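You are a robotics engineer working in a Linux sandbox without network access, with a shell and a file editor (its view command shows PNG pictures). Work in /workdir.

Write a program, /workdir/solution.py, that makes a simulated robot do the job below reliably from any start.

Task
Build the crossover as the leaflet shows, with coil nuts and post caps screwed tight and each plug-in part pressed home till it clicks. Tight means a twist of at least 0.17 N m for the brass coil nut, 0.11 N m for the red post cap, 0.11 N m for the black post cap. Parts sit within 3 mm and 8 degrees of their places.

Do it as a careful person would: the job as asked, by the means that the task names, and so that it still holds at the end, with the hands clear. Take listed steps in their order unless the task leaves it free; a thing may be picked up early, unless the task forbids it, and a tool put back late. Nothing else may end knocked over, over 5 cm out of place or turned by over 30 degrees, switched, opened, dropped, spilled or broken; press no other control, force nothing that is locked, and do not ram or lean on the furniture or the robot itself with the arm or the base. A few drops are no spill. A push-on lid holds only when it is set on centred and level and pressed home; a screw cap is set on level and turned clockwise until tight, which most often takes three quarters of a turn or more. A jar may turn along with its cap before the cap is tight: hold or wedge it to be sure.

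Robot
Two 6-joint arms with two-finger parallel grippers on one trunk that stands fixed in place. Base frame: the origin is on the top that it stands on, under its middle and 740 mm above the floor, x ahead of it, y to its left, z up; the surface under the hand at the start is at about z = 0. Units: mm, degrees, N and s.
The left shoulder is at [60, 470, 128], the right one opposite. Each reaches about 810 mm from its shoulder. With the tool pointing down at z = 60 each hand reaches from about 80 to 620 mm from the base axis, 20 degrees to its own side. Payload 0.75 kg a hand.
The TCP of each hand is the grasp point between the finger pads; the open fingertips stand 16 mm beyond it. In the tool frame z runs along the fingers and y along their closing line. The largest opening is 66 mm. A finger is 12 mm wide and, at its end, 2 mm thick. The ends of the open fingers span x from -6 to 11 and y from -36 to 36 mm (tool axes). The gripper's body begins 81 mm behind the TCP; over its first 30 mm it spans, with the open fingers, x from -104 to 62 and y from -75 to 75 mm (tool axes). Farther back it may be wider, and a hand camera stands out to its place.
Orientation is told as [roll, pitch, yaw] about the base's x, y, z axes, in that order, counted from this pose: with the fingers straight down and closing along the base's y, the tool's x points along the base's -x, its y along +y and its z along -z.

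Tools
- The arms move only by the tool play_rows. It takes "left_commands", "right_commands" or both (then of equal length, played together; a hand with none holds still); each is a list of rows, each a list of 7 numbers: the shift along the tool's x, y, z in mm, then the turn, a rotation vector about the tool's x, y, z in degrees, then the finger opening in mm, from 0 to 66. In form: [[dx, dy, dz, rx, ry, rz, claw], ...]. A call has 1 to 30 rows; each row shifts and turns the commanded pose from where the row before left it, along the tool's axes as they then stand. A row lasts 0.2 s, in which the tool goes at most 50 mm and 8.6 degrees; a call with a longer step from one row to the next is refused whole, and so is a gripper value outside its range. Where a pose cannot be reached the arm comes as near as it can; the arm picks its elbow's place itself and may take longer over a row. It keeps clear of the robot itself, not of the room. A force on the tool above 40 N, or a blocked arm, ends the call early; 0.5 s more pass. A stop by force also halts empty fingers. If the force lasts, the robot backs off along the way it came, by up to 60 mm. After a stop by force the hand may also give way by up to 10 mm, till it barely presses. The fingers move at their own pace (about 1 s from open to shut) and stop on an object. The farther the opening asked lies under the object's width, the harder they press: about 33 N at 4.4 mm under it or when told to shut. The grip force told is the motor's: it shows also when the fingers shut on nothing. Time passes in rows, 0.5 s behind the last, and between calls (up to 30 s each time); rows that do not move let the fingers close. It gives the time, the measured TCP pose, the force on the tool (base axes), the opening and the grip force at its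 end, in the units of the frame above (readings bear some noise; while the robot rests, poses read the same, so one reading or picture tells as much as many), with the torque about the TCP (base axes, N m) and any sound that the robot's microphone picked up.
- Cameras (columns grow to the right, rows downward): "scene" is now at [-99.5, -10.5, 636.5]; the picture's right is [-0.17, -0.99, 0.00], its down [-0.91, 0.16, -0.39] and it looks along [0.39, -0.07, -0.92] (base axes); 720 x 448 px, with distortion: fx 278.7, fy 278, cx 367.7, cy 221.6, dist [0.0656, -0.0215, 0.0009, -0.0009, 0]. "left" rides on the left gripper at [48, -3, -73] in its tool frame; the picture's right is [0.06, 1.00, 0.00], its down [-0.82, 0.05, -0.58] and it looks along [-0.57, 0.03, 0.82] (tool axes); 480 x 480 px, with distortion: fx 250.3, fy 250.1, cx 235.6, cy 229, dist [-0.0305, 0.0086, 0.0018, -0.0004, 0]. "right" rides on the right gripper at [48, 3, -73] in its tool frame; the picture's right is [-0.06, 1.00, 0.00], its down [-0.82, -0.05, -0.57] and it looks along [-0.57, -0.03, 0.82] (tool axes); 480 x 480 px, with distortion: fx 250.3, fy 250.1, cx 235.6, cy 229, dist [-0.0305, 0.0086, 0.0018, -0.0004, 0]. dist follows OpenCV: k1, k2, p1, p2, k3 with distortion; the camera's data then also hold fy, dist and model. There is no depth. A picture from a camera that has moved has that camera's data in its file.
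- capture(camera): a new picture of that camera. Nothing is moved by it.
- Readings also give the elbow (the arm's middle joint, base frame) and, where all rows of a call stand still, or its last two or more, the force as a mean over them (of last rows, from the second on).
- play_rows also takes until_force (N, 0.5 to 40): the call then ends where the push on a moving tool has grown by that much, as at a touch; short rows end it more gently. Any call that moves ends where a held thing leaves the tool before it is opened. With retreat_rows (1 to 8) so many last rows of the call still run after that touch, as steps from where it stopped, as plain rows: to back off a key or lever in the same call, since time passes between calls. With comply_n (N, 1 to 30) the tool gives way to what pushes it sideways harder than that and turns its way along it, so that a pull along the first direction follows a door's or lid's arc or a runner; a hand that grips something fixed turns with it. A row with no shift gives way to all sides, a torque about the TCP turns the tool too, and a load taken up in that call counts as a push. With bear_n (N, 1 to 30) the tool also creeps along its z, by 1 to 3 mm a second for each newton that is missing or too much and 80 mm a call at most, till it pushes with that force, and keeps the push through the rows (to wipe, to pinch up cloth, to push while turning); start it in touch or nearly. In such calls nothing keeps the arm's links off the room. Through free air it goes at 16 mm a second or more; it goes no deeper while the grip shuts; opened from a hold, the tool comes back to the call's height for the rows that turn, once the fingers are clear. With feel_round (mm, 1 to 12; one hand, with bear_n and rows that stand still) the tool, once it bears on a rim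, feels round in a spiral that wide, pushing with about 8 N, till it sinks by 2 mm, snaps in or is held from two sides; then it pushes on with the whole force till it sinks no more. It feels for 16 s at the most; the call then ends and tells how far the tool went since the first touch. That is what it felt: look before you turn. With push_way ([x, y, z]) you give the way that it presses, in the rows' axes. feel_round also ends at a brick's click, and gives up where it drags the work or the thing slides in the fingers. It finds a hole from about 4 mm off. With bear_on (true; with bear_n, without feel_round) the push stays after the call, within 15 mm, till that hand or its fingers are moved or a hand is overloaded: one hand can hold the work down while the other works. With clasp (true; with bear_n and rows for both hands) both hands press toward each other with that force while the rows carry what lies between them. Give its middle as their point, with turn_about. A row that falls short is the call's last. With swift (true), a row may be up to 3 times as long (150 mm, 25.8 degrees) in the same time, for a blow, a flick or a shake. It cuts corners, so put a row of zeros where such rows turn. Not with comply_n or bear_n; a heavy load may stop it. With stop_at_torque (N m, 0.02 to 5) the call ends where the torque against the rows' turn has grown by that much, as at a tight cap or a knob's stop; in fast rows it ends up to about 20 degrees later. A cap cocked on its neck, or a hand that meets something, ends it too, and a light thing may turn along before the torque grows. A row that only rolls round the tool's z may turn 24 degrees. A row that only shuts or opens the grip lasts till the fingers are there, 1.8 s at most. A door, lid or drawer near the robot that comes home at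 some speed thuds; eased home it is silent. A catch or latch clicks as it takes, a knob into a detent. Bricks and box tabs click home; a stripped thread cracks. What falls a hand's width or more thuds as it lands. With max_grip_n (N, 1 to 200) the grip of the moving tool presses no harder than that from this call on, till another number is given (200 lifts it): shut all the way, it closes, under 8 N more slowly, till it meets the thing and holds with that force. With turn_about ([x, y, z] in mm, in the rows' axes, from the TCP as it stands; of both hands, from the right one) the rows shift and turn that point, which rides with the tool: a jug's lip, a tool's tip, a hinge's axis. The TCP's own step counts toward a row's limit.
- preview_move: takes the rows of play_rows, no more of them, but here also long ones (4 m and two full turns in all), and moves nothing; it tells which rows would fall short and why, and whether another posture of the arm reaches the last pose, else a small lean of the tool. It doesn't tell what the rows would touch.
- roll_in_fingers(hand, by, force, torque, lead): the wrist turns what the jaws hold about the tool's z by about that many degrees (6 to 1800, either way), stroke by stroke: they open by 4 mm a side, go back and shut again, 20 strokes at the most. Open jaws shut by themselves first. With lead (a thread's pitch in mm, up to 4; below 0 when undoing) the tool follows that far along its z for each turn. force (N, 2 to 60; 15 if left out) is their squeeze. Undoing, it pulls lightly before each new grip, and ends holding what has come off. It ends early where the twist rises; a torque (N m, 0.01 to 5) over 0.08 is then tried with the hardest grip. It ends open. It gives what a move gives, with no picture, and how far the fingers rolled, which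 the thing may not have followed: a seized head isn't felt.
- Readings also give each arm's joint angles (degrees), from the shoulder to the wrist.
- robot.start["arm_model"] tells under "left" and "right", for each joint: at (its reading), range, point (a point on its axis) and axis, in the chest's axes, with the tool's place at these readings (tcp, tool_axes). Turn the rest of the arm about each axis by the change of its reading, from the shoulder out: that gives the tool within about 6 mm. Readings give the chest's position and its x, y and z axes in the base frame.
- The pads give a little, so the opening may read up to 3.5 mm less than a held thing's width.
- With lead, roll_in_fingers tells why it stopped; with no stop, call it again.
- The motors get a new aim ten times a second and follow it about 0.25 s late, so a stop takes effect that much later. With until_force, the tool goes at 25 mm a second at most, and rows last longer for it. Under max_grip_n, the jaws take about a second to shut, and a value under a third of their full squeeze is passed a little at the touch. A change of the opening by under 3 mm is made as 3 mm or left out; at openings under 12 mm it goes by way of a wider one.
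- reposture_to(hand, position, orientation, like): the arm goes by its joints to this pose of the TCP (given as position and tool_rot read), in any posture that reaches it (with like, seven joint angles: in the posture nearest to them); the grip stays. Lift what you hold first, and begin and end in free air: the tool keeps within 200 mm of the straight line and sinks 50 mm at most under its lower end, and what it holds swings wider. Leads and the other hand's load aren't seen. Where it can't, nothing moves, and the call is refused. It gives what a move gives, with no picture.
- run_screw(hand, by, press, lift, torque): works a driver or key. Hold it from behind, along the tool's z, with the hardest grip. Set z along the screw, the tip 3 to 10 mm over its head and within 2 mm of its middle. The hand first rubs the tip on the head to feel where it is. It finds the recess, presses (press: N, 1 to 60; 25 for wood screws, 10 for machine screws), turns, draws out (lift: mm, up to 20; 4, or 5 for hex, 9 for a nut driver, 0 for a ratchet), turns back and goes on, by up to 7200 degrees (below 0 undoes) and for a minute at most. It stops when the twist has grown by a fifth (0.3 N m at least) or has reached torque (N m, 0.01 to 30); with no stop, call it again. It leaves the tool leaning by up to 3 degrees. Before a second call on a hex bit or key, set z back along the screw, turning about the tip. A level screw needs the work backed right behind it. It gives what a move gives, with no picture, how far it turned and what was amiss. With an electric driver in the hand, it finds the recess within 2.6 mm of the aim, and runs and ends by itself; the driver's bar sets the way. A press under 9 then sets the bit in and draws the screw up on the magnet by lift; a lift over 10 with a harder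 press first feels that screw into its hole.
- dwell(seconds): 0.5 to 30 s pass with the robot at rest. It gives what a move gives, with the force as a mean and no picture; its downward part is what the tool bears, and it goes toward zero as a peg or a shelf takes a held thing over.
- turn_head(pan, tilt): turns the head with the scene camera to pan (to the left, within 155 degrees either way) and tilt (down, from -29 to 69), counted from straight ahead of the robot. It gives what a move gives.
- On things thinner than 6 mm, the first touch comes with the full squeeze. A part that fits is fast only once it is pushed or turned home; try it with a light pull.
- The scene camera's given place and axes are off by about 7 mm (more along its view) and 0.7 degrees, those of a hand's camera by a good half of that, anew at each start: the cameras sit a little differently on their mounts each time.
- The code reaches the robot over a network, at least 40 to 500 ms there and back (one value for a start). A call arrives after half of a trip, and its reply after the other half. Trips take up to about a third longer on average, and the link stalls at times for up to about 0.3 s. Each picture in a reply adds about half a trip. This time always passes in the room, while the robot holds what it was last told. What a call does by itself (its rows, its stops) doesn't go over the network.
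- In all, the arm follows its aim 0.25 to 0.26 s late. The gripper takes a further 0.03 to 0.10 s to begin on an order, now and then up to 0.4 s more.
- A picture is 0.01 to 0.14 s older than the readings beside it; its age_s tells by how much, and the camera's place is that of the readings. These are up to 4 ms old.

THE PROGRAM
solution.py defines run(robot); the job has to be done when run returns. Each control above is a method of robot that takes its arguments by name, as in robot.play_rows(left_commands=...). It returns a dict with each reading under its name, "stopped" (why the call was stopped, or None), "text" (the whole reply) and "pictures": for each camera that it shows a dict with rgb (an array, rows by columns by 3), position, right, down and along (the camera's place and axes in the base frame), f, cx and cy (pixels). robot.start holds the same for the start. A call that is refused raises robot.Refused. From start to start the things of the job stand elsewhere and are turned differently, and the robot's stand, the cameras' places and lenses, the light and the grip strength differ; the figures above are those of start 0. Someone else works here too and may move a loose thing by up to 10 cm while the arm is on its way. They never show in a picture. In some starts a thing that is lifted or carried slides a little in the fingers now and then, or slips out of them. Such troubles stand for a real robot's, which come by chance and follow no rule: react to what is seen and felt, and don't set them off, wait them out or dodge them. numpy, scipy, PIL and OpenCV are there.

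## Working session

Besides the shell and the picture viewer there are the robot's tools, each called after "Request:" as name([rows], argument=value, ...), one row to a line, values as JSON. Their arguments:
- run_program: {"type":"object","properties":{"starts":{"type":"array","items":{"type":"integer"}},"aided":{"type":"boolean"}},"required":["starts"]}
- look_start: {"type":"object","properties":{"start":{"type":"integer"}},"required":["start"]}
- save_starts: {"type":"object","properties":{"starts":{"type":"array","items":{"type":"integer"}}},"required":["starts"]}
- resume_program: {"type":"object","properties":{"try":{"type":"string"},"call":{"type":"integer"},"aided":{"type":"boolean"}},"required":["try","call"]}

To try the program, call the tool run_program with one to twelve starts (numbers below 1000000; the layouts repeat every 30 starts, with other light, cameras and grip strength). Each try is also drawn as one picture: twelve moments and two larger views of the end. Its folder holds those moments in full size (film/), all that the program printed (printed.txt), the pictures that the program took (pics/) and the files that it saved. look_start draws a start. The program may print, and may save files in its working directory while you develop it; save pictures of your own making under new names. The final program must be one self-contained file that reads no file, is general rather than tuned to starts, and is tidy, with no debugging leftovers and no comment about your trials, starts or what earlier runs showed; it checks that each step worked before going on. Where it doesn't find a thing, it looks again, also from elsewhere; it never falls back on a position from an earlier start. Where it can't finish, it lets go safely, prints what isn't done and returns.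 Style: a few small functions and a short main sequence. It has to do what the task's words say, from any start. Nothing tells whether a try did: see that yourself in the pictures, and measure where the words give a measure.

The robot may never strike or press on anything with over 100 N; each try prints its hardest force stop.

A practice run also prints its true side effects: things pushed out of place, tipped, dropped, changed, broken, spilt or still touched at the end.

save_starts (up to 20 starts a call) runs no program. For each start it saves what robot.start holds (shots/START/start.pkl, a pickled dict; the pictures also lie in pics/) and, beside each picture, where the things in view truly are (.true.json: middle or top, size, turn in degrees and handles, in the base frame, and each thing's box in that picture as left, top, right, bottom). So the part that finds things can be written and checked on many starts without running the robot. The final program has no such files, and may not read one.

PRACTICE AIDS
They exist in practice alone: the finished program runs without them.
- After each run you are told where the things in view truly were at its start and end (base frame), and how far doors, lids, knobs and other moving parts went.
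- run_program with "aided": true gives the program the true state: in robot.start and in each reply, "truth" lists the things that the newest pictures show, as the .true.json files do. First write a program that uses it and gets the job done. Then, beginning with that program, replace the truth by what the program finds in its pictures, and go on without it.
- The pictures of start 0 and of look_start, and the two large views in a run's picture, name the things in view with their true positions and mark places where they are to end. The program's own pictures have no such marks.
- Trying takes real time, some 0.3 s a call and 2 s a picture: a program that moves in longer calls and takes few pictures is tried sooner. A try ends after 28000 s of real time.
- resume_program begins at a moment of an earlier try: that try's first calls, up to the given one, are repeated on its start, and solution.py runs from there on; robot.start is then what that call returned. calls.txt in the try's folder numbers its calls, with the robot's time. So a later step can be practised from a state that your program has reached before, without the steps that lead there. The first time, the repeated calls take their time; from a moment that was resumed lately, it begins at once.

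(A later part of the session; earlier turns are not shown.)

```bash
cd /workdir; ls dev dev/src; wc -l dev/src/*
```

```text
dev:
an.py
b1.py
b2.pkl
b2.py
b3.py
b4.py
b5.py
b6.py
b7.py
b8.pkl
b8.py
build.sh
c1.py
cache.py
data_025_start3.pkl
data_026_start12.pkl
data_026_start19.pkl
data_026_start22.pkl
data_026_start4.pkl
data_026_start5.pkl
data_026_start8.pkl
ds.py
e2.py
e3.py
e4.py
e5.py
e6.py
f1.py
f2.py
f3.pkl
f3.py
j1.py
j2.py
k1.py
k2.py
k3.py
k4.py
logwrap.py
mont.py
p1.py
sol.py
src
t1.py
t2.py
t3.py
v1.py
xaid.py
xcommon.py
xlib.py
xshort.py
xtrace.py

dev/src:
10_geometry.py
20_vision.py
30_board.py
35_parts.py
40_arm.py
50_setup.py
60_handling.py
70_main.py
   55 dev/src/10_geometry.py
  120 dev/src/20_vision.py
   51 dev/src/30_board.py
  108 dev/src/35_parts.py
  191 dev/src/40_arm.py
   48 dev/src/50_setup.py
  174 dev/src/60_handling.py
   41 dev/src/70_main.py
  788 total
```

```bash
cd /workdir/dev; cat src/10_geometry.py src/20_vision.py; head -c 3000 src/30_board.py
```

```text
from collections import namedtuple

import cv2
import numpy as np
from numpy.linalg import inv, norm
from scipy.optimize import least_squares
from scipy.spatial.transform import Rotation


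# ---------------------------------------------------------------- poses (4 x 4, mm and degrees)

def pose(place=(0, 0, 0), turn=(0, 0, 0)):
    frame = np.eye(4)
    frame[:3, :3] = Rotation.from_rotvec(turn, degrees=True).as_matrix()
    frame[:3, 3] = place
    return frame


def from_axes(place, axes):
    frame = pose(place)
    frame[:3, :3] = Rotation.from_matrix(np.transpose(axes)).as_matrix()
    return frame


def twist(six):
    return pose(six[:3], six[3:])


def untwist(frame):
    return np.r_[frame[:3, 3], Rotation.from_matrix(frame[:3, :3]).as_rotvec(degrees=True)]


def apply(frame, points):
    return np.asarray(points, float) @ frame[:3, :3].T + frame[:3, 3]


def raised(frame, height):
    return pose((0, 0, height)) @ frame


def unit(vectors):
    return vectors / (norm(vectors, axis=-1, keepdims=True) + 1e-12)


FINGERS_DOWN = pose(turn=(0, 180, 0))


def downward(place, yaw=0.0, pitch=0.0):
    return pose(place, (0, 0, yaw)) @ pose(turn=(0, pitch, 0)) @ FINGERS_DOWN


class Trouble(Exception):
    """A step did not work."""


# ---------------------------------------------------------------- fitting outlines to a picture

class View:
    """A picture with its lens and the pose that its camera is read at."""

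    def __init__(self, picture):
        self.rgb = picture["rgb"].astype(np.float32)
        self.focal = np.array([picture["f"], picture["fy"]])
        self.middle = np.array([picture["cx"], picture["cy"]])
        self.dist = picture["dist"]
        self.read = from_axes(picture["position"], [picture[k] for k in ("right", "down", "along")])
        self.pose = self.read
        self.open = np.pad(np.ones(np.subtract(self.rgb.shape[:2], 8), np.float32), 4)

    def hide(self, fingers):
        for side, tip, inner, root in fingers:
            wedge = [tip + 500 * unit(side - tip), tip, inner, inner + 500 * unit(root - inner)]
            cv2.fillPoly(self.open, [np.int32(wedge)], 0)

    def project(self, points):
        x, y = np.moveaxis(points[..., :2] / np.maximum(points[..., 2:], 1), -1, 0)
        k1, k2, p1, p2, _ = self.dist
        r = np.minimum(x * x + y * y, 4)
        gain = 1 + k1 * r + k2 * r * r
        bent = [x * gain + 2 * p1 * x * y + p2 * (r + 2 * x * x), y * gain + 2 * p2 * x * y + p1 * (r + 2 * y * y)]
        return np.stack(bent, -1) * self.focal + self.middle

    def pixels(self, frame, points):
        return self.project(apply(inv(self.pose) @ frame, points))

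    def sample(self, pixels, image=None):
        pixels = pixels.astype(np.float32)
        return cv2.remap(self.rgb if image is None else image, pixels[..., 0], pixels[..., 1],
                         cv2.INTER_LINEAR, borderMode=cv2.BORDER_REPLICATE)

    def contains(self, pixels):
        return self.sample(pixels[None], self.open)[0] > .5


# An edge point is a row: place (3), direction (3), outward normal (3), colour contrast (3), thin-line flag.
BRIGHT, DARK, GREENER, REDDER = np.array([[.5, .5, .5], [-.5, -.5, -.5], [-1, 1, 0], [1, -1, 0]])


def edges(points, along, outward, contrast, thin=False):
    columns = np.broadcast_arrays(points, along, outward, contrast)
    return np.c_[np.hstack(columns), np.full(len(points), thin)]


def segment(a, b, outward, contrast, thin=False, step=2.0, trim=1.5):
    a, b = np.array(a, float), np.array(b, float)
    length = norm(b - a)
    run = np.linspace(trim, length - trim, max(2, int(length / step)))
    return edges(a + run[:, None] * unit(b - a), unit(b - a), outward, contrast, thin)


def circle(middle, radius, contrast, thin=False, step=2.0):
    angle = np.linspace(0, 2 * np.pi, max(10, int(2 * np.pi * radius / step)), endpoint=False)
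    outward = np.c_[np.cos(angle), np.sin(angle), 0 * angle]
    return edges(middle + radius * outward, np.cross((0, 0, 1), outward), outward, contrast, thin)


def rectangle(middle, half, contrast, thin=False, step=2.0):
    sides = [((1, 0, 0), (0, 1, 0)), ((0, 1, 0), (1, 0, 0)), ((-1, 0, 0), (0, 1, 0)), ((0, -1, 0), (1, 0, 0))]
    half = np.array([*half, 0])
    return np.vstack([segment(middle + half * np.subtract(out, run), middle + half * np.add(out, run),
                              out, contrast, thin, step) for out, run in sides])


def edge_candidates(view, frame, outline, span):
    """Searches across each edge point. Gives pixels, normals, and the offsets and strengths of what lies there."""
    at = view.pixels(frame, outline[:, :3])
    along = unit(view.pixels(frame, outline[:, :3] + .1 * outline[:, 3:6]) - at)
    normal = along[:, ::-1] * (1, -1)
    normal *= np.sign(((view.pixels(frame, outline[:, :3] + .1 * outline[:, 6:9]) - at) * normal).sum(1))[:, None]
    steps = np.arange(-span - 3, span + 3.1, .5)
    grid = at[:, None] + steps[:, None] * normal[:, None]
    profile = sum(view.sample(grid + k * along[:, None]) for k in (-1, 0, 1)) / 3
    level = cv2.blur(profile, (13, 1))[:, 6:-6] + 15
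    step = ((profile[:, 4:-8] - profile[:, 8:-4]) / level * outline[:, None, 9:12]).sum(2)
    sides = profile[:, 1:-11].mean(2), profile[:, 11:-1].mean(2)
    crest = profile[:, 6:-6].mean(2)
    ridge = (crest - sum(sides) / 2) / level.mean(2) * (crest > np.maximum(*sides) + 2)
    score = np.maximum(np.where(outline[:, 12:] > 0, ridge, step), 0)
    before, here, after = score[:, :-2], score[:, 1:-1], score[:, 2:]
    offset = steps[7:-7] + np.clip(.25 * (before - after) / np.minimum(before - 2 * here + after, -1e-6), -.25, .25)
    return at, normal, offset, np.where((here > before) & (here >= after), here ** 2 / (here ** 2 + .01), 0)


# share and whole tell how much was matched of the outline's visible points, and of all its points.
Fit = namedtuple("Fit", "frame share whole")


def fit_outline(view, outline_of, start, leeway, widths=(5, 3, 2, 1.2, .8, .6), axes=np.eye(4)):
    """Moves a rigid model from start till its edges lie on the picture's.

    leeway is how far it is expected to shift and turn along axes, which ride with it."""
    def frame_at(six):
        return start @ axes @ twist(six) @ inv(axes)

    six, stiffness = np.zeros(6), 1 / np.square(leeway)
    for width in widths:
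        frame = frame_at(six)
        model = outline_of(frame)
        outline = model[view.contains(view.pixels(frame, model[:, :3]))]
        if len(outline) < 8:
            return Fit(start, 0.0, 0.0)
        at, normal, offset, strength = edge_candidates(view, frame, outline, np.ceil(2.5 * width))
        slopes = np.stack([((view.pixels(frame_at(six + .01 * e), outline[:, :3]) - at) * normal).sum(1) / .01
                           for e in np.eye(6)], 1)
        change = np.zeros(6)
        for _ in range(5):
            weight = strength * np.exp(-.5 * ((offset - (slopes @ change)[:, None]) / width) ** 2)
            total = weight.sum(1)
            found, trust = (weight * offset).sum(1) / (total + 1e-9), total / (total + .15)
            pull = slopes.T * trust / width ** 2
            change = np.linalg.solve(pull @ slopes + np.diag(stiffness), pull @ found - stiffness * six)
        six = six + change
    return Fit(frame_at(six), trust.mean(), trust.sum() / len(model))


# ---------------------------------------------------------------- the board (x to the right, y away, z = 0 on its top)

BOARD_TOP, BLOCK_TOP, TRAY_FLOOR = 22.6, 19.0, 5.0
SPOTS = {"L1": (-88, 36), "L2": (90, 36), "IN+": (-105, -52), "IN-": (-48, -52), "C1": (-22, 52),
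         "C2": (30, 52), "C3": (-22, 0), "R1": (30, 0), "R2": (30, -52), "F1": (90, -52)}
SOCKETS = ("C1", "C2", "C3", "R1", "R2", "F1")
TRACKS = [((-105, -35), (-105, 0)), ((-105, 0), (-88, 36)), ((-88, 36), (-42, 49)), ((-3, 52), (11, 52)),
          ((50, 48.7), (90, 36)), ((90, 36), (118, 0)), ((118, 0), (118, -52)), ((60, -52), (60, -20)),
          ((60, -20), (49, -9.3)), ((11, 0), (-3, 0)), ((-48, 0), (-48, -35)), ((-31, -52), (11, -52))]


def spot(name, height=0.0):
    return np.array([*SPOTS[name], height])


def board_print():
    marks = [rectangle(np.zeros(3), (130, 85), GREENER, step=4),
             circle(spot("L1"), 28.74, BRIGHT, thin=True), circle(spot("L2"), 21.68, BRIGHT, thin=True),
             circle(spot("IN+"), 15, REDDER), circle(spot("IN-"), 15, REDDER)]
    for name in SOCKETS:
        marks.append(rectangle(spot(name), (18.73, 10.18), BRIGHT, thin=True))
        for side in (-9.5, 9.5):
            marks += [circle(spot(name) + (side, 0, 0), 4.25, BRIGHT), circle(spot(name) + (side, 0, 0), 2, DARK)]
    for a, b in TRACKS:
        a, b = np.array([*a, 0.]), np.array([*b, 0.])
        across = np.cross(unit(b - a), (0, 0, 1))
        marks += [segment(a + 2.92 * out, b + 2.92 * out, out, BRIGHT, step=3, trim=3) for out in (across, -across)]
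    return np.vstack(marks)


PRINT = board_print()


def match_board(view, guess, span, turns, heights=(-10, 0, 10)):
    """Coarse pose of the board: where its white print correlates best with the picture laid flat."""
    pattern = np.zeros((191, 281), np.float32)
    for x, y in np.round(PRINT[PRINT[:, 12] > 0, :2] + (140, 95)).astype(int):
        cv2.circle(pattern, (x, y), 1, 1, -1)
    pattern = cv2.GaussianBlur(pattern, (0, 0), 1.2) - cv2.GaussianBlur(pattern, (0, 0), 5)
    grey = cv2.GaussianBlur(np.log(view.rgb.mean(2) + 15), (0, 0), .8)
    lines = np.minimum(cv2.morphologyEx(grey, cv2.MORPH_TOPHAT, np.ones((9, 9))), .4)
    lines = np.pad(cv2.GaussianBlur(lines, (0, 0), 1)[1:-1, 1:-1], 1)
    x, y = np.meshgrid(np.arange(-140 - span, 141 + span), np.arange(-95 - span, 96 + span))
    matches = []
    for frame in (guess @ pose((0, 0, height), (0, 0, turn)) for turn in turns for height in heights):
        flat = view.sample(view.pixels(frame, np.stack([x, y, 0 * x], -1)), lines)
        _, score, _, where = cv2.minMaxLoc(cv2.matchTemplate(flat, pattern, cv2.TM_CCORR))
        matches.append((score, frame @ pose((where[0] - span, where[1] - span, 0))))
    return max(matches, key=lambda match: match[0])[1]
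```

```bash
cd /workdir/dev; cat src/35_parts.py src/40_arm.py
```

```text
# ---------------------------------------------------------------- the parts (origin in the middle of the underside)

def brick(length, width, low, high):
    return np.array([(x * length / 2, y * width / 2, z) for x in (-1, 1) for y in (-1, 1) for z in (low, high)])


def drum(radius, low, high):
    return np.vstack([circle((0, 0, z), radius, DARK, step=radius / 4)[:, :3] for z in (low, high)])


def roller(radius, length, height):
    return drum(radius, -length / 2, length / 2)[:, ::-1] + (0, 0, height)


def rings(height, contrast, outer, inner=None):
    top = [circle((0, 0, height), outer, contrast, step=1)]
    return np.vstack(top + [circle((0, 0, height), inner, -np.array(contrast), step=1)] if inner else top)


# colour: log(red / green), log(blue / green) and log brightness; contrast: the mix of channels that it is rich in.
Look = namedtuple("Look", "colour contrast rings body", defaults=[np.zeros((0, 13)), None])
COPPER, BRASS, RED, BLACK, BLUE = (1, 0, -.7), (.6, .8, -.7), (1, -1, 0), (0, -.6, -.7), (-1, 0, 1)
LOOKS = {
    "large coil": Look((.62, -.65, 4.2), COPPER, rings(25, COPPER, 25.8, 11)),
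    "small coil": Look((.62, -.65, 4.2), COPPER, rings(19, COPPER, 18.7, 11)),
    "brass coil nut": Look((.2, -.72, 4.7), BRASS, rings(13, BRASS, 11.9, 3.2)),
    "red post cap": Look((.92, -.1, 4.6), RED, rings(18.5, RED, 11.1)),
    "black post cap": Look((0, -.03, 4.0), BLACK, rings(18.5, BLACK, 11.1)),
    "blue plug-in capacitor": Look((-.3, .5, 4.1), BLUE, rings(47.4, np.negative(BLUE), 8.2), drum(10.2, 10.6, 47)),
    "red capacitor": Look((.93, -.12, 4.4), RED, body=brick(29.8, 14.4, 10.2, 38.4)),
    "yellow capacitor": Look((.21, -1.0, 4.6), (0, 1, -1), body=roller(8.05, 27.1, 19.8)),
    "white resistor": Look((.03, -.08, 5.3), (0, 0, 1), body=brick(32.9, 11.2, 10.7, 23.2)),
    "green resistor": Look((-.58, -.45, 4.5), (-1, 1, 0), body=roller(6, 27.2, 17)),
    "orange fuse": Look((.58, -.7, 4.6), (1, -.3, -.7), body=brick(25.2, 9.1, 22, 27.8))}
PLUG_BASE = brick(33.5, 15.5, 0, 11.3)

# grasp is the height of the TCP on the part. The others are heights over the board: the part meets its stud
# or sockets at touch, slides on freely to rest and is home at seat.
Part = namedtuple("Part", "name kind spot width height grasp touch rest seat torque", defaults=[0.0])
PARTS = [Part("large coil", "coil", "L1", 54, 26, 22, 34.5, 0, 0),
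         Part("small coil", "coil", "L2", 40, 20, 20, 28.5, 0, 0),
         Part("brass coil nut", "thread", "L1", 24, 13, 18.5, 34.5, 31.5, 26, .17),
         Part("brass coil nut", "thread", "L2", 24, 13, 18.5, 28.5, 25.5, 20, .17),
         Part("red post cap", "thread", "IN+", 21.5, 20, 21, 19.5, 12, 8, .11),
         Part("black post cap", "thread", "IN-", 21.5, 20, 21, 19.5, 12, 8, .11),
         Part("blue plug-in capacitor", "plug", "C1", 21, 47, 22, 12, 5.5, 0),
         Part("red capacitor", "plug", "C2", 16, 38, 21, 12, 5.5, 0),
         Part("yellow capacitor", "plug", "C3", 17, 28, 21, 12, 5.5, 0),
         Part("white resistor", "plug", "R1", 16, 23, 20, 12, 5.5, 0),
         Part("green resistor", "plug", "R2", 16, 23, 20, 12, 5.5, 0),
         Part("orange fuse", "plug", "F1", 16, 27, 20, 12, 5.5, 0)]


def silhouette(view, frame, solid, contrast):
    corners = solid[cv2.convexHull(np.float32(view.pixels(frame, solid)), returnPoints=False)[:, 0]]
    sides = [segment(a, b, unit((a + b) / 2 - solid.mean(0)), contrast, step=1.5, trim=min(1, norm(b - a) / 4))
             for a, b in zip(corners, np.roll(corners, 1, 0))]
    return np.vstack(sides), np.float32(view.pixels(frame, corners))


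def part_outline(view, frame, look):
    if look.body is None:
        return look.rings
    body, cover = silhouette(view, frame, look.body, look.contrast)
    base, _ = silhouette(view, frame, PLUG_BASE, DARK)
    seen = [cv2.pointPolygonTest(cover, tuple(at), True) < -1.5 for at in view.pixels(frame, base[:, :3])]
    return np.vstack([look.rings, body, base[seen]])


def fit_part(view, part, start, leeway, widths=(6, 4, 2.5, 1.5, 1, .8)):
    leeway = np.multiply(leeway, (1, 1, 1, 1, 1, 1 if part.kind == "plug" else 1e-3))
    return fit_outline(view, lambda frame: part_outline(view, frame, LOOKS[part.name]), start, leeway, widths,
                       pose((0, 0, part.height / 2)))


def blobs(view, part, near, reach, floor):
    """Places on this floor, within reach of near, where a patch of the part's colour and size is seen."""
    steps = np.arange(-reach - 40, reach + 41, 2.0)
    x, y = np.meshgrid(near[0] + steps, near[1] + steps)
    pixels = view.pixels(pose((0, 0, floor + .75 * part.height)), np.stack([x, y, 0 * x], -1))
    look, level = LOOKS[part.name], np.log(view.sample(pixels, cv2.GaussianBlur(view.rgb, (0, 0), 1)) + 12)
    colour = level @ np.array([(1, -1, 0), (0, -1, 1), (1 / 3, 1 / 3, 1 / 3)]).T
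    like = np.exp(-.5 * norm((colour - look.colour) / (.25, .25, .8), axis=-1) ** 2) * view.sample(pixels, view.open)
    like, rich, around = (cv2.GaussianBlur(image, (0, 0), part.width / narrow) for image, narrow in
                          [(like, 7), (level @ look.contrast, 7), (level @ look.contrast, 2.5)])
    score = like * (rich - around)
    peaks = (score == cv2.dilate(score, np.ones((9, 9)))) & (score > .02) & (np.hypot(x - near[0], y - near[1]) < reach)
    return [(x[peaks][i], y[peaks][i], floor) for i in np.argsort(-score[peaks])[:8]]


def floor_at(board, part, place):
    """The height that the part would stand at there; None where a mounted part stands."""
    u, v, _ = apply(inv(board), place)
    if any(np.hypot(u - x, v - y) < 20 for name, (x, y) in SPOTS.items() if name not in SOCKETS):
        return None
    return BOARD_TOP if abs(u) < 130 and abs(v) < 85 else BLOCK_TOP if part.kind == "plug" else TRAY_FLOOR


def spot_part(view, board, part, near, reach):
    """The frame of a loose part of this kind within reach of near, or None."""
    plug = part.kind == "plug"
    starts = [pose(place, (0, 0, yaw)) for floor in ([BLOCK_TOP] if plug else [TRAY_FLOOR, BOARD_TOP])
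              for place in blobs(view, part, near, reach, floor) if floor_at(board, part, place) == floor
              for yaw in ((70, 90, 110) if plug else (0,))]
    fits = [fit_part(view, part, start, (6, 6, .7, .2, .2, 12)) for start in starts]
    return max(fits, key=lambda fit: fit.whole, default=None)


# ---------------------------------------------------------------- one arm with its camera

JOINTS = [0, 1, 3, 4, 5, 6]
FRICTION = np.array([.1, .9, .36, .05, .05, .15])
STIFFNESS = 3.5
FINGER = np.array([(14.11, 13.9, -12), (8.67, .38, 16.55), (-1.08, -.15, 15.16), (-17.85, 4.61, -30)])


def finger_corners(gap):
    return [(FINGER + (0, gap / 2, 0)) * (1, side, 1) for side in (1, -1)]


def finger_outline(gap):
    lines = []
    for side, corners in zip((1, -1), finger_corners(gap)):
        for a, b, outward in zip(corners, corners[1:], [(1, 0, 0), (0, -side, 0), (0, -side, 0)]):
            lines.append(segment(a, b, outward, DARK, trim=2.5))
    return np.vstack(lines)


class Arm:
    """Moves and looks in true coordinates, once it has been calibrated on the board."""

    def __init__(self, robot, side):
        self.robot, self.side, self.reading = robot, side, robot.start
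        self.sign = 1 if side == "left" else -1
        self.model = robot.start["arm_model"][side]
        self.chest = from_axes(robot.start["chest position"], robot.start["chest axes"])
        self.shoulder = apply(self.chest, self.model["point"][1])
        self.aim = self.read_pose()
        self.opening = 66.0
        self.read_mount = inv(self.aim) @ View(robot.start["pictures"][side]).read
        self.mount = self.read_mount
        self.offsets, self.bias, self.base = np.zeros(6), np.zeros(6), np.eye(4)

    def get(self, name):
        return self.reading[f"{self.side}_{name}"]

    def joints(self):
        return np.array(self.get("joint angles"))[JOINTS]

    def read_pose(self):
        turn = Rotation.from_euler("xyz", self.get("tool_rot"), degrees=True).as_rotvec(degrees=True)
        return pose(self.get("position"), turn) @ FINGERS_DOWN

    def forward(self, joints):
        frame = self.chest
        for joint, angle in zip(JOINTS, joints):
            point = np.array(self.model["point"][joint])
            turn = pose(turn=unit(np.array(self.model["axis"][joint])) * (angle - self.model["at"][joint]))
            frame = frame @ pose(point - apply(turn, point)) @ turn
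        return frame @ from_axes(self.model["tcp"], self.model["tool_axes"])

    def inverse(self, target):
        joints = self.joints()
        for _ in range(40):
            here = inv(self.forward(joints))
            error = untwist(here @ target)
            if norm(error) < .02:
                return joints
            slopes = np.stack([untwist(here @ self.forward(joints + .01 * e)) / .01 for e in np.eye(6)], 1)
            change = np.linalg.lstsq(slopes, error, rcond=None)[0]
            joints = joints + change / max(1, abs(change).max() / 15)
            joints[2] = max(joints[2], 2)
        raise Trouble(f"the {self.side} hand cannot reach {np.round(target[:3, 3])}")

    def correction(self, joints):
        """What turns a read pose into the true one."""
        return self.base @ self.forward(joints + self.offsets) @ inv(self.forward(joints))

    def pose(self):
        return self.correction(self.joints()) @ self.read_pose()

    def look(self):
        view = View(self.robot.capture(camera=self.side)["pictures"][self.side])
        view.joints, view.gap = self.joints(), self.get("finger_gap")
        view.read_tool, view.tool = self.read_pose(), self.pose()
        view.pose = view.tool @ self.mount
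        view.hide([view.pixels(view.tool, corners) for corners in finger_corners(view.gap)])
        return view

    def call(self, control, **arguments):
        self.reading = getattr(self.robot, control)(**arguments)
        return self.reading

    def rows_to(self, aim, step=35.0):
        """Rows along the straight line from the present aim to a new one."""
        shift, turn = aim[:3, 3] - self.aim[:3, 3], untwist(inv(self.aim) @ aim)[3:]
        count = int(max(1, np.ceil(norm(shift) / step), np.ceil(norm(turn) / 8)))
        rows = []
        for _ in range(count):
            six = np.r_[shift @ self.aim[:3, :3], turn] / count
            rows.append([*map(float, six), float(self.opening)])
            self.aim = self.aim @ twist(six)
        return rows

    def still(self, count):
        return [[0.0] * 6 + [float(self.opening)]] * count

    def play(self, rows, **options):
        for first in range(0, len(rows), 30):
            reply = self.call("play_rows", **{f"{self.side}_commands": rows[first:first + 30]}, **options)
            if reply["stopped"] or "bear_n" in options or any("out of reach" in key for key in reply):
                self.aim, self.bias = self.read_pose(), np.zeros(6)
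                break
        return reply

    def solve(self, target):
        return self.inverse(inv(self.base) @ target) - self.offsets

    def go(self, *targets, step=35.0, **options):
        """The command runs ahead by each joint's friction, and is taken back at the end so that nothing creeps on."""
        joints, rows = self.inverse(self.read_pose()), []
        for target in targets:
            goal = self.solve(target)
            ahead = self.bias + FRICTION * np.clip((goal - joints) / .1, -1, 1)
            if abs(goal - joints).max() > .5:
                rows += self.rows_to(self.forward(joints + ahead))
            rows += self.rows_to(self.forward(goal + ahead), step)
            joints = goal
        return self.play(rows + self.still(2) + self.rows_to(self.forward(joints + self.bias)), **options)

    def press(self, goal, force, step=2.0):
        """Aims past goal by as much as each joint yields to the force, so that the push is straight down."""
        joints = self.solve(goal)
        levers = np.array([self.forward(joints + .01 * e)[2, 3] for e in np.eye(6)]) - self.forward(joints)[2, 3]
        ahead = FRICTION * np.clip((joints - self.solve(raised(goal, 5))) / .1, -1, 1)
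        yielding = -force * np.degrees(levers / .01) / 1000 / STIFFNESS
        return self.play(self.rows_to(self.forward(joints + self.bias + ahead + yielding), step) + self.still(2))

    def relax(self):
        self.play(self.rows_to(self.forward(self.inverse(self.read_pose()) + self.bias), 8))

    def roll(self, angle, rate, advance=0.0, **options):
        """Turns the wrist alone, clockwise as seen from behind the hand."""
        count = int(max(1, np.ceil(abs(angle) / rate)))
        self.aim = self.aim @ pose((0, 0, advance), (0, 0, angle))
        return self.play([[0, 0, advance / count, 0, 0, angle / count, float(self.opening)]] * count + self.still(2),
                         **options)

    def wound(self):
        """How far the wrist stands clockwise of its middle."""
        return -self.sign * self.joints()[5]

    def grip(self, opening, **options):
        self.opening = opening
        self.play(self.still(1), **options)
        return self.get("finger_gap")

    def correct(self, goal):
        self.bias = self.bias + .6 * (self.solve(goal) - self.inverse(self.read_pose()))
        self.go(goal)

    def settle(self, goal, within=(.5, .5, .8), tries=10):
        """In free air: goes on correcting till the readings say that the hand is at the goal."""
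        for _ in range(tries):
            if (abs(goal[:3, 3] - self.pose()[:3, 3]) < within).all():
                break
            self.correct(goal)


def find_mount(arm, view):
    """Where the camera truly sits on the gripper, from the outline of the open fingers."""
    outline, view.open[4:-4, 4:-4] = finger_outline(view.gap), 1
    fits = [fit_outline(view, lambda _: outline, view.pose @ inv(arm.read_mount) @ pose(shift), (4, 4, 4, .1, .1, .1),
                        (8, 5, 3, 2, 1.2, .8, .6), arm.read_mount)
            for shift in [(0, 0, 0), (5, 0, 0), (-5, 0, 0), (0, 5, 0), (0, -5, 0)]]
    best = max(fits, key=lambda fit: fit.whole)
    return untwist(inv(arm.read_mount) @ inv(best.frame) @ view.pose), best.share


def calibrate(arm, board, sightings):
    """Fits the joints' offsets, the arm's stand and the camera's tilt to pictures of the board."""
    mounts = [find_mount(arm, view) for view, _ in sightings]
    clear = [six for six, share in mounts if share > .8 * max(share for _, share in mounts)]
    by_fingers = arm.read_mount @ twist(np.median(clear, 0))
    tips = pose((4, 0, 16))
    spread = np.array([.1, .4, .4, 6, 3, 6] + [20, 20, 8, .2, .2, 6] + [.4] * 3)

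    def misfit(scaled):
        values = scaled * spread
        arm.offsets, arm.base = values[:6], pose(arm.shoulder) @ twist(values[6:12]) @ pose(-arm.shoulder)
        arm.mount = tips @ pose(turn=values[12:]) @ inv(tips) @ by_fingers
        errors = [untwist(inv(arm.correction(view.joints) @ view.read_tool) @ board @ camera @ inv(arm.mount))
                  for view, camera in sightings]
        return np.r_[np.ravel(np.divide(errors, [.5, .5, .5, .2, .2, .2])), scaled]

    solution = least_squares(misfit, np.zeros(15), method="lm", max_nfev=120)
    return np.sqrt(np.mean(np.square(misfit(solution.x))))
```

```bash
cd /workdir/dev; cat src/50_setup.py src/60_handling.py src/70_main.py
```

```text
# ---------------------------------------------------------------- finding the board and calibrating

def park(arm):
    here = arm.pose()
    arm.go(raised(here, max(0, 130 - here[2, 3])), downward((270, arm.sign * 300, 170)))


def sight_board(view, guess, span, turns):
    fit = fit_outline(view, lambda _: PRINT, match_board(view, guess, span, turns), (10, 10, 10, 4, 4, 4))
    return fit.frame if fit.share > .5 and fit.whole > .22 else None


def find_board(arm):
    for x, y in [(260, 50), (200, 50), (320, 50), (260, 150), (260, -20)]:
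        arm.go(downward((x, arm.sign * y, 200), 0, 20))
        view = arm.look()
        board = sight_board(view, pose((290, 0, BOARD_TOP), (0, 0, -90)), 130, range(-18, 19, 3))
        if board is not None:
            return pose((*board[:2, 3], BOARD_TOP), (0, 0, -90))
    raise Trouble("the board was not found")


def survey_board(arm, board):
    """Looks at the board from several sides and calibrates the arm on it."""
    sightings, guess = [], board
    for x, y, z, yaw, pitch in [(20, 50, 140, 0, 20), (60, 70, 110, 0, 0), (20, 60, 110, -45, 10),
                                (-10, 30, 110, -90, 15), (-30, 0, 110, -90, -5), (-10, 100, 120, -45, 30)]:
        place = np.array([board[0, 3] + x, board[1, 3] + arm.sign * y, z])
        target = downward(place, arm.sign * yaw, pitch)
        while stretch(arm, target) > 590:
            target = pose(10 * unit(arm.shoulder - place)) @ target
        arm.go(target)
        view = arm.look()
        seen = sight_board(view, guess, 30, range(-15, 16, 3))
        if seen is not None:
            sightings.append((view, inv(seen) @ view.pose))
            guess = seen
    if len(sightings) < 4:
        raise Trouble(f"the {arm.side} camera does not see the board well enough")
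    calibrate(arm, board, sightings)
    return sightings


def stretch(arm, target):
    """Distance from the shoulder to the wrist; the arm is straight at about 605 mm."""
    return norm(apply(target, (0, 0, -200)) - arm.shoulder)


# ---------------------------------------------------------------- picking up

CLEAR = 78.0


class Bench:
    """Both arms, calibrated, and where the board was last seen."""

    def __init__(self, left, right):
        self.left, self.right = left, right
        park(right)
        self.board = find_board(left)
        for arm in (left, right):
            survey_board(arm, self.board)
            park(arm)

    def other(self, arm):
        return self.right if arm is self.left else self.left

    def see_board(self, view):
        fit = fit_outline(view, lambda _: PRINT, self.board, (3, 3, .5, .2, .2, 1))
        if fit.count > 60:
            self.board = fit.frame
        return fit

    def place(self, part, height, where=None):
        """The part's frame, at this height over its spot or over another place on the board."""
        place = (*(where or SPOTS[part.spot]), height)
        return self.board @ pose(place, (0, 0, 180 if part.kind == "plug" else 90))


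def travel(arm, target, level=CLEAR + 20):
    """Up, across at a level where the TCP clears everything, and down."""
    arm.go(*(raised(frame, max(0, level - frame[2, 3])) for frame in (arm.pose(), target)), target, step=30)


def search(arm, part, near):
    for shift in [(0, 0), (70, 0), (-70, 0), (0, 80), (0, -80)]:
        arm.opening = 66
        travel(arm, downward((near[0] + shift[0] - 15, near[1] + shift[1], 140), 0, 10))
        frame = spot_part(arm.look(), part, near, 200)
        if frame is not None:
            return frame
    raise Trouble(f"the {part.name} was not found")


def pick(arm, part, frame, hold):
    """Grips and lifts the part that was seen at frame. Gives its pose in the hand."""
    arm.opening = min(66, part.width + 20)
    travel(arm, raised(frame @ hold, 55))
    frame = spot_part(arm.look(), part, frame[:3, 3], 12)
    for height in (part.height + 2, 0):
        if frame is None:
            raise Trouble(f"the {part.name} is no longer where it was")
        arm.go(raised(frame @ hold, height), step=12)
        arm.settle(raised(frame @ hold, height), (1.5, 1.5, 3) if height else (.7, .7, 1), 6)
        frame = refit_part(arm.look(), part, frame)
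    if frame is None:
        raise Trouble(f"the {part.name} is no longer where it was")
    arm.grip(0)
    held = inv(arm.pose()) @ frame
    held[1, 3] = 0
    arm.go(raised(arm.pose(), 18), step=5)
    check_grip(arm, part)
    return held


def check_grip(arm, part):
    if not -4.5 < arm.get("finger_gap") - part.width < 2.5:
        raise Trouble(f"the {part.name} is not in the fingers")


def let_go(arm, part):
    arm.relax()
    arm.grip(min(66, part.width + 18))


# ---------------------------------------------------------------- putting in place

NUDGES = [(0, 0), (0, 0), (1.5, 0), (-1.5, 0), (0, 1.5), (0, -1.5), (2.8, 0), (-2.8, 0),
          (1.6, 1.6), (-1.6, -1.6), (1.6, -1.6), (-1.6, 1.6)]


def sight(bench, arm, part, held):
    """One picture tells where the board is and how the part sits in the fingers."""
    check_grip(arm, part)
    view = arm.look()
    bench.see_board(view)
    return refit_held(view, part, held)


def carry(bench, arm, part, held, height, where=None):
    level = CLEAR + part.grasp + (12 if part.kind == "plug" else 0)
    target = bench.place(part, height, where) @ inv(held)
    travel(arm, raised(target, max(15, level - target[2, 3])), level)
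    held = sight(bench, arm, part, held)
    arm.go(bench.place(part, height + 6, where) @ inv(held), step=12)
    return held


def height_of(bench, arm, held):
    return (inv(bench.board) @ arm.pose() @ held)[2, 3]


def set_down(bench, arm, part, held, where):
    held = carry(bench, arm, part, held, 0, where)
    held = sight(bench, arm, part, held)
    goal = bench.place(part, 0, where) @ inv(held)
    arm.settle(raised(goal, 3), (1, 1, 1.5))
    arm.press(goal, 1)
    let_go(arm, part)


def engage(bench, arm, part, held):
    """Lowers the part lightly till it slips on to its stud or into its sockets."""
    held = carry(bench, arm, part, held, part.touch)
    first = max(part.rest, part.touch - 6)
    for nudge in NUDGES:
        held = sight(bench, arm, part, held)
        goal = bench.place(part, part.touch) @ pose((*nudge, 0)) @ inv(held)
        arm.settle(raised(goal, 2.5), (.4, .4, 1))
        arm.press(raised(goal, first - part.touch - 1), 3)
        if height_of(bench, arm, held) < (first + part.touch) / 2:
            return held
        arm.relax()
        arm.go(raised(goal, 4), step=4)
    raise Trouble(f"the {part.name} does not go on to {part.spot}")


def slide_home(bench, arm, part, held):
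    arm.press(bench.place(part, 0) @ inv(held), 3, step=4)


def click_home(bench, arm, part, held):
    for force in (6, 10, 14, 18, 22, 26):
        if arm.press(bench.place(part, 0) @ inv(held), force).get("heard"):
            return
    raise Trouble(f"the {part.name} did not click")


def regrip(bench, arm, part, height):
    let_go(arm, part)
    arm.roll(-160 - arm.wound(), 24)
    bench.see_board(arm.look())
    here = arm.pose()
    goal = downward(bench.place(part, height + part.grasp)[:3, 3], np.degrees(np.arctan2(-here[1, 0], -here[0, 0])))
    arm.settle(goal, (.7, .7, 1.5), 6)
    arm.grip(0)
    check_grip(arm, part)


def screw_home(bench, arm, part, held):
    height = part.rest
    for _ in range(14):
        angle = 160 - arm.wound()
        rate = 22 if height - part.seat > 2.2 else 12
        stopped = arm.roll(angle, rate, angle / 360, stop_at_torque=.1)["stopped"]
        if stopped and tighten(arm, part):
            return
        height = max(part.seat, height - angle / 360)
        regrip(bench, arm, part, height)
    raise Trouble(f"the {part.name} on {part.spot} does not get tight")


def tighten(arm, part):
    twists = []
    while len(twists) < 14 and arm.wound() < 168:
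        arm.roll(2.5, 2.5)
        twists.append(arm.get("moment")[2])
        if len(twists) > 1 and twists[-1] > part.torque + .14 and twists[-2] > part.torque + .04:
            return True
    return False


# ---------------------------------------------------------------- the job

FASTEN = {"coil": slide_home, "thread": screw_home, "plug": click_home}
HANDOVER = [(-45, -10), (-25, -18), (0, -26), (25, -26)]


def grasp_for(bench, arm, part):
    """The hand's pose on the part: upright, or leaning as much as it takes to reach the part's spot."""
    holds = [downward((0, 0, part.grasp), 0, -lean) for lean in (0, 6, 12, 18, 24)]
    above = bench.place(part, CLEAR + 12 - BOARD_TOP)
    return next((hold for hold in holds if part.kind != "plug" or stretch(arm, above @ hold) < 590), holds[-1])


def install(bench, part):
    owner = bench.left if SPOTS[part.spot][0] < -40 else bench.right
    arm = bench.right if part.kind == "plug" else bench.left
    near = bench.board[:2, 3] + (0, arm.sign * 270)
    for _ in range(6):
        park(bench.other(arm))
        try:
            frame = search(arm, part, near)
            near = frame[:2, 3]
            held = pick(arm, part, frame, grasp_for(bench, arm, part))
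            if arm is not owner:
                where = min(HANDOVER, key=lambda at: max(stretch(each, bench.place(part, 80, at) @ FINGERS_DOWN)
                                                         for each in (arm, owner)))
                set_down(bench, arm, part, held, where)
                arm, near = owner, bench.place(part, 0, where)[:2, 3]
                continue
            FASTEN[part.kind](bench, arm, part, engage(bench, arm, part, held))
            let_go(arm, part)
            arm.go(raised(arm.pose(), 45), step=12)
            if part.kind == "thread":
                arm.roll(-arm.sign * 50 - arm.wound(), 24)
            return
        except Trouble as trouble:
            print(trouble)
            let_go(arm, part)
    raise Trouble(f"the {part.name} could not be put on {part.spot}")
```

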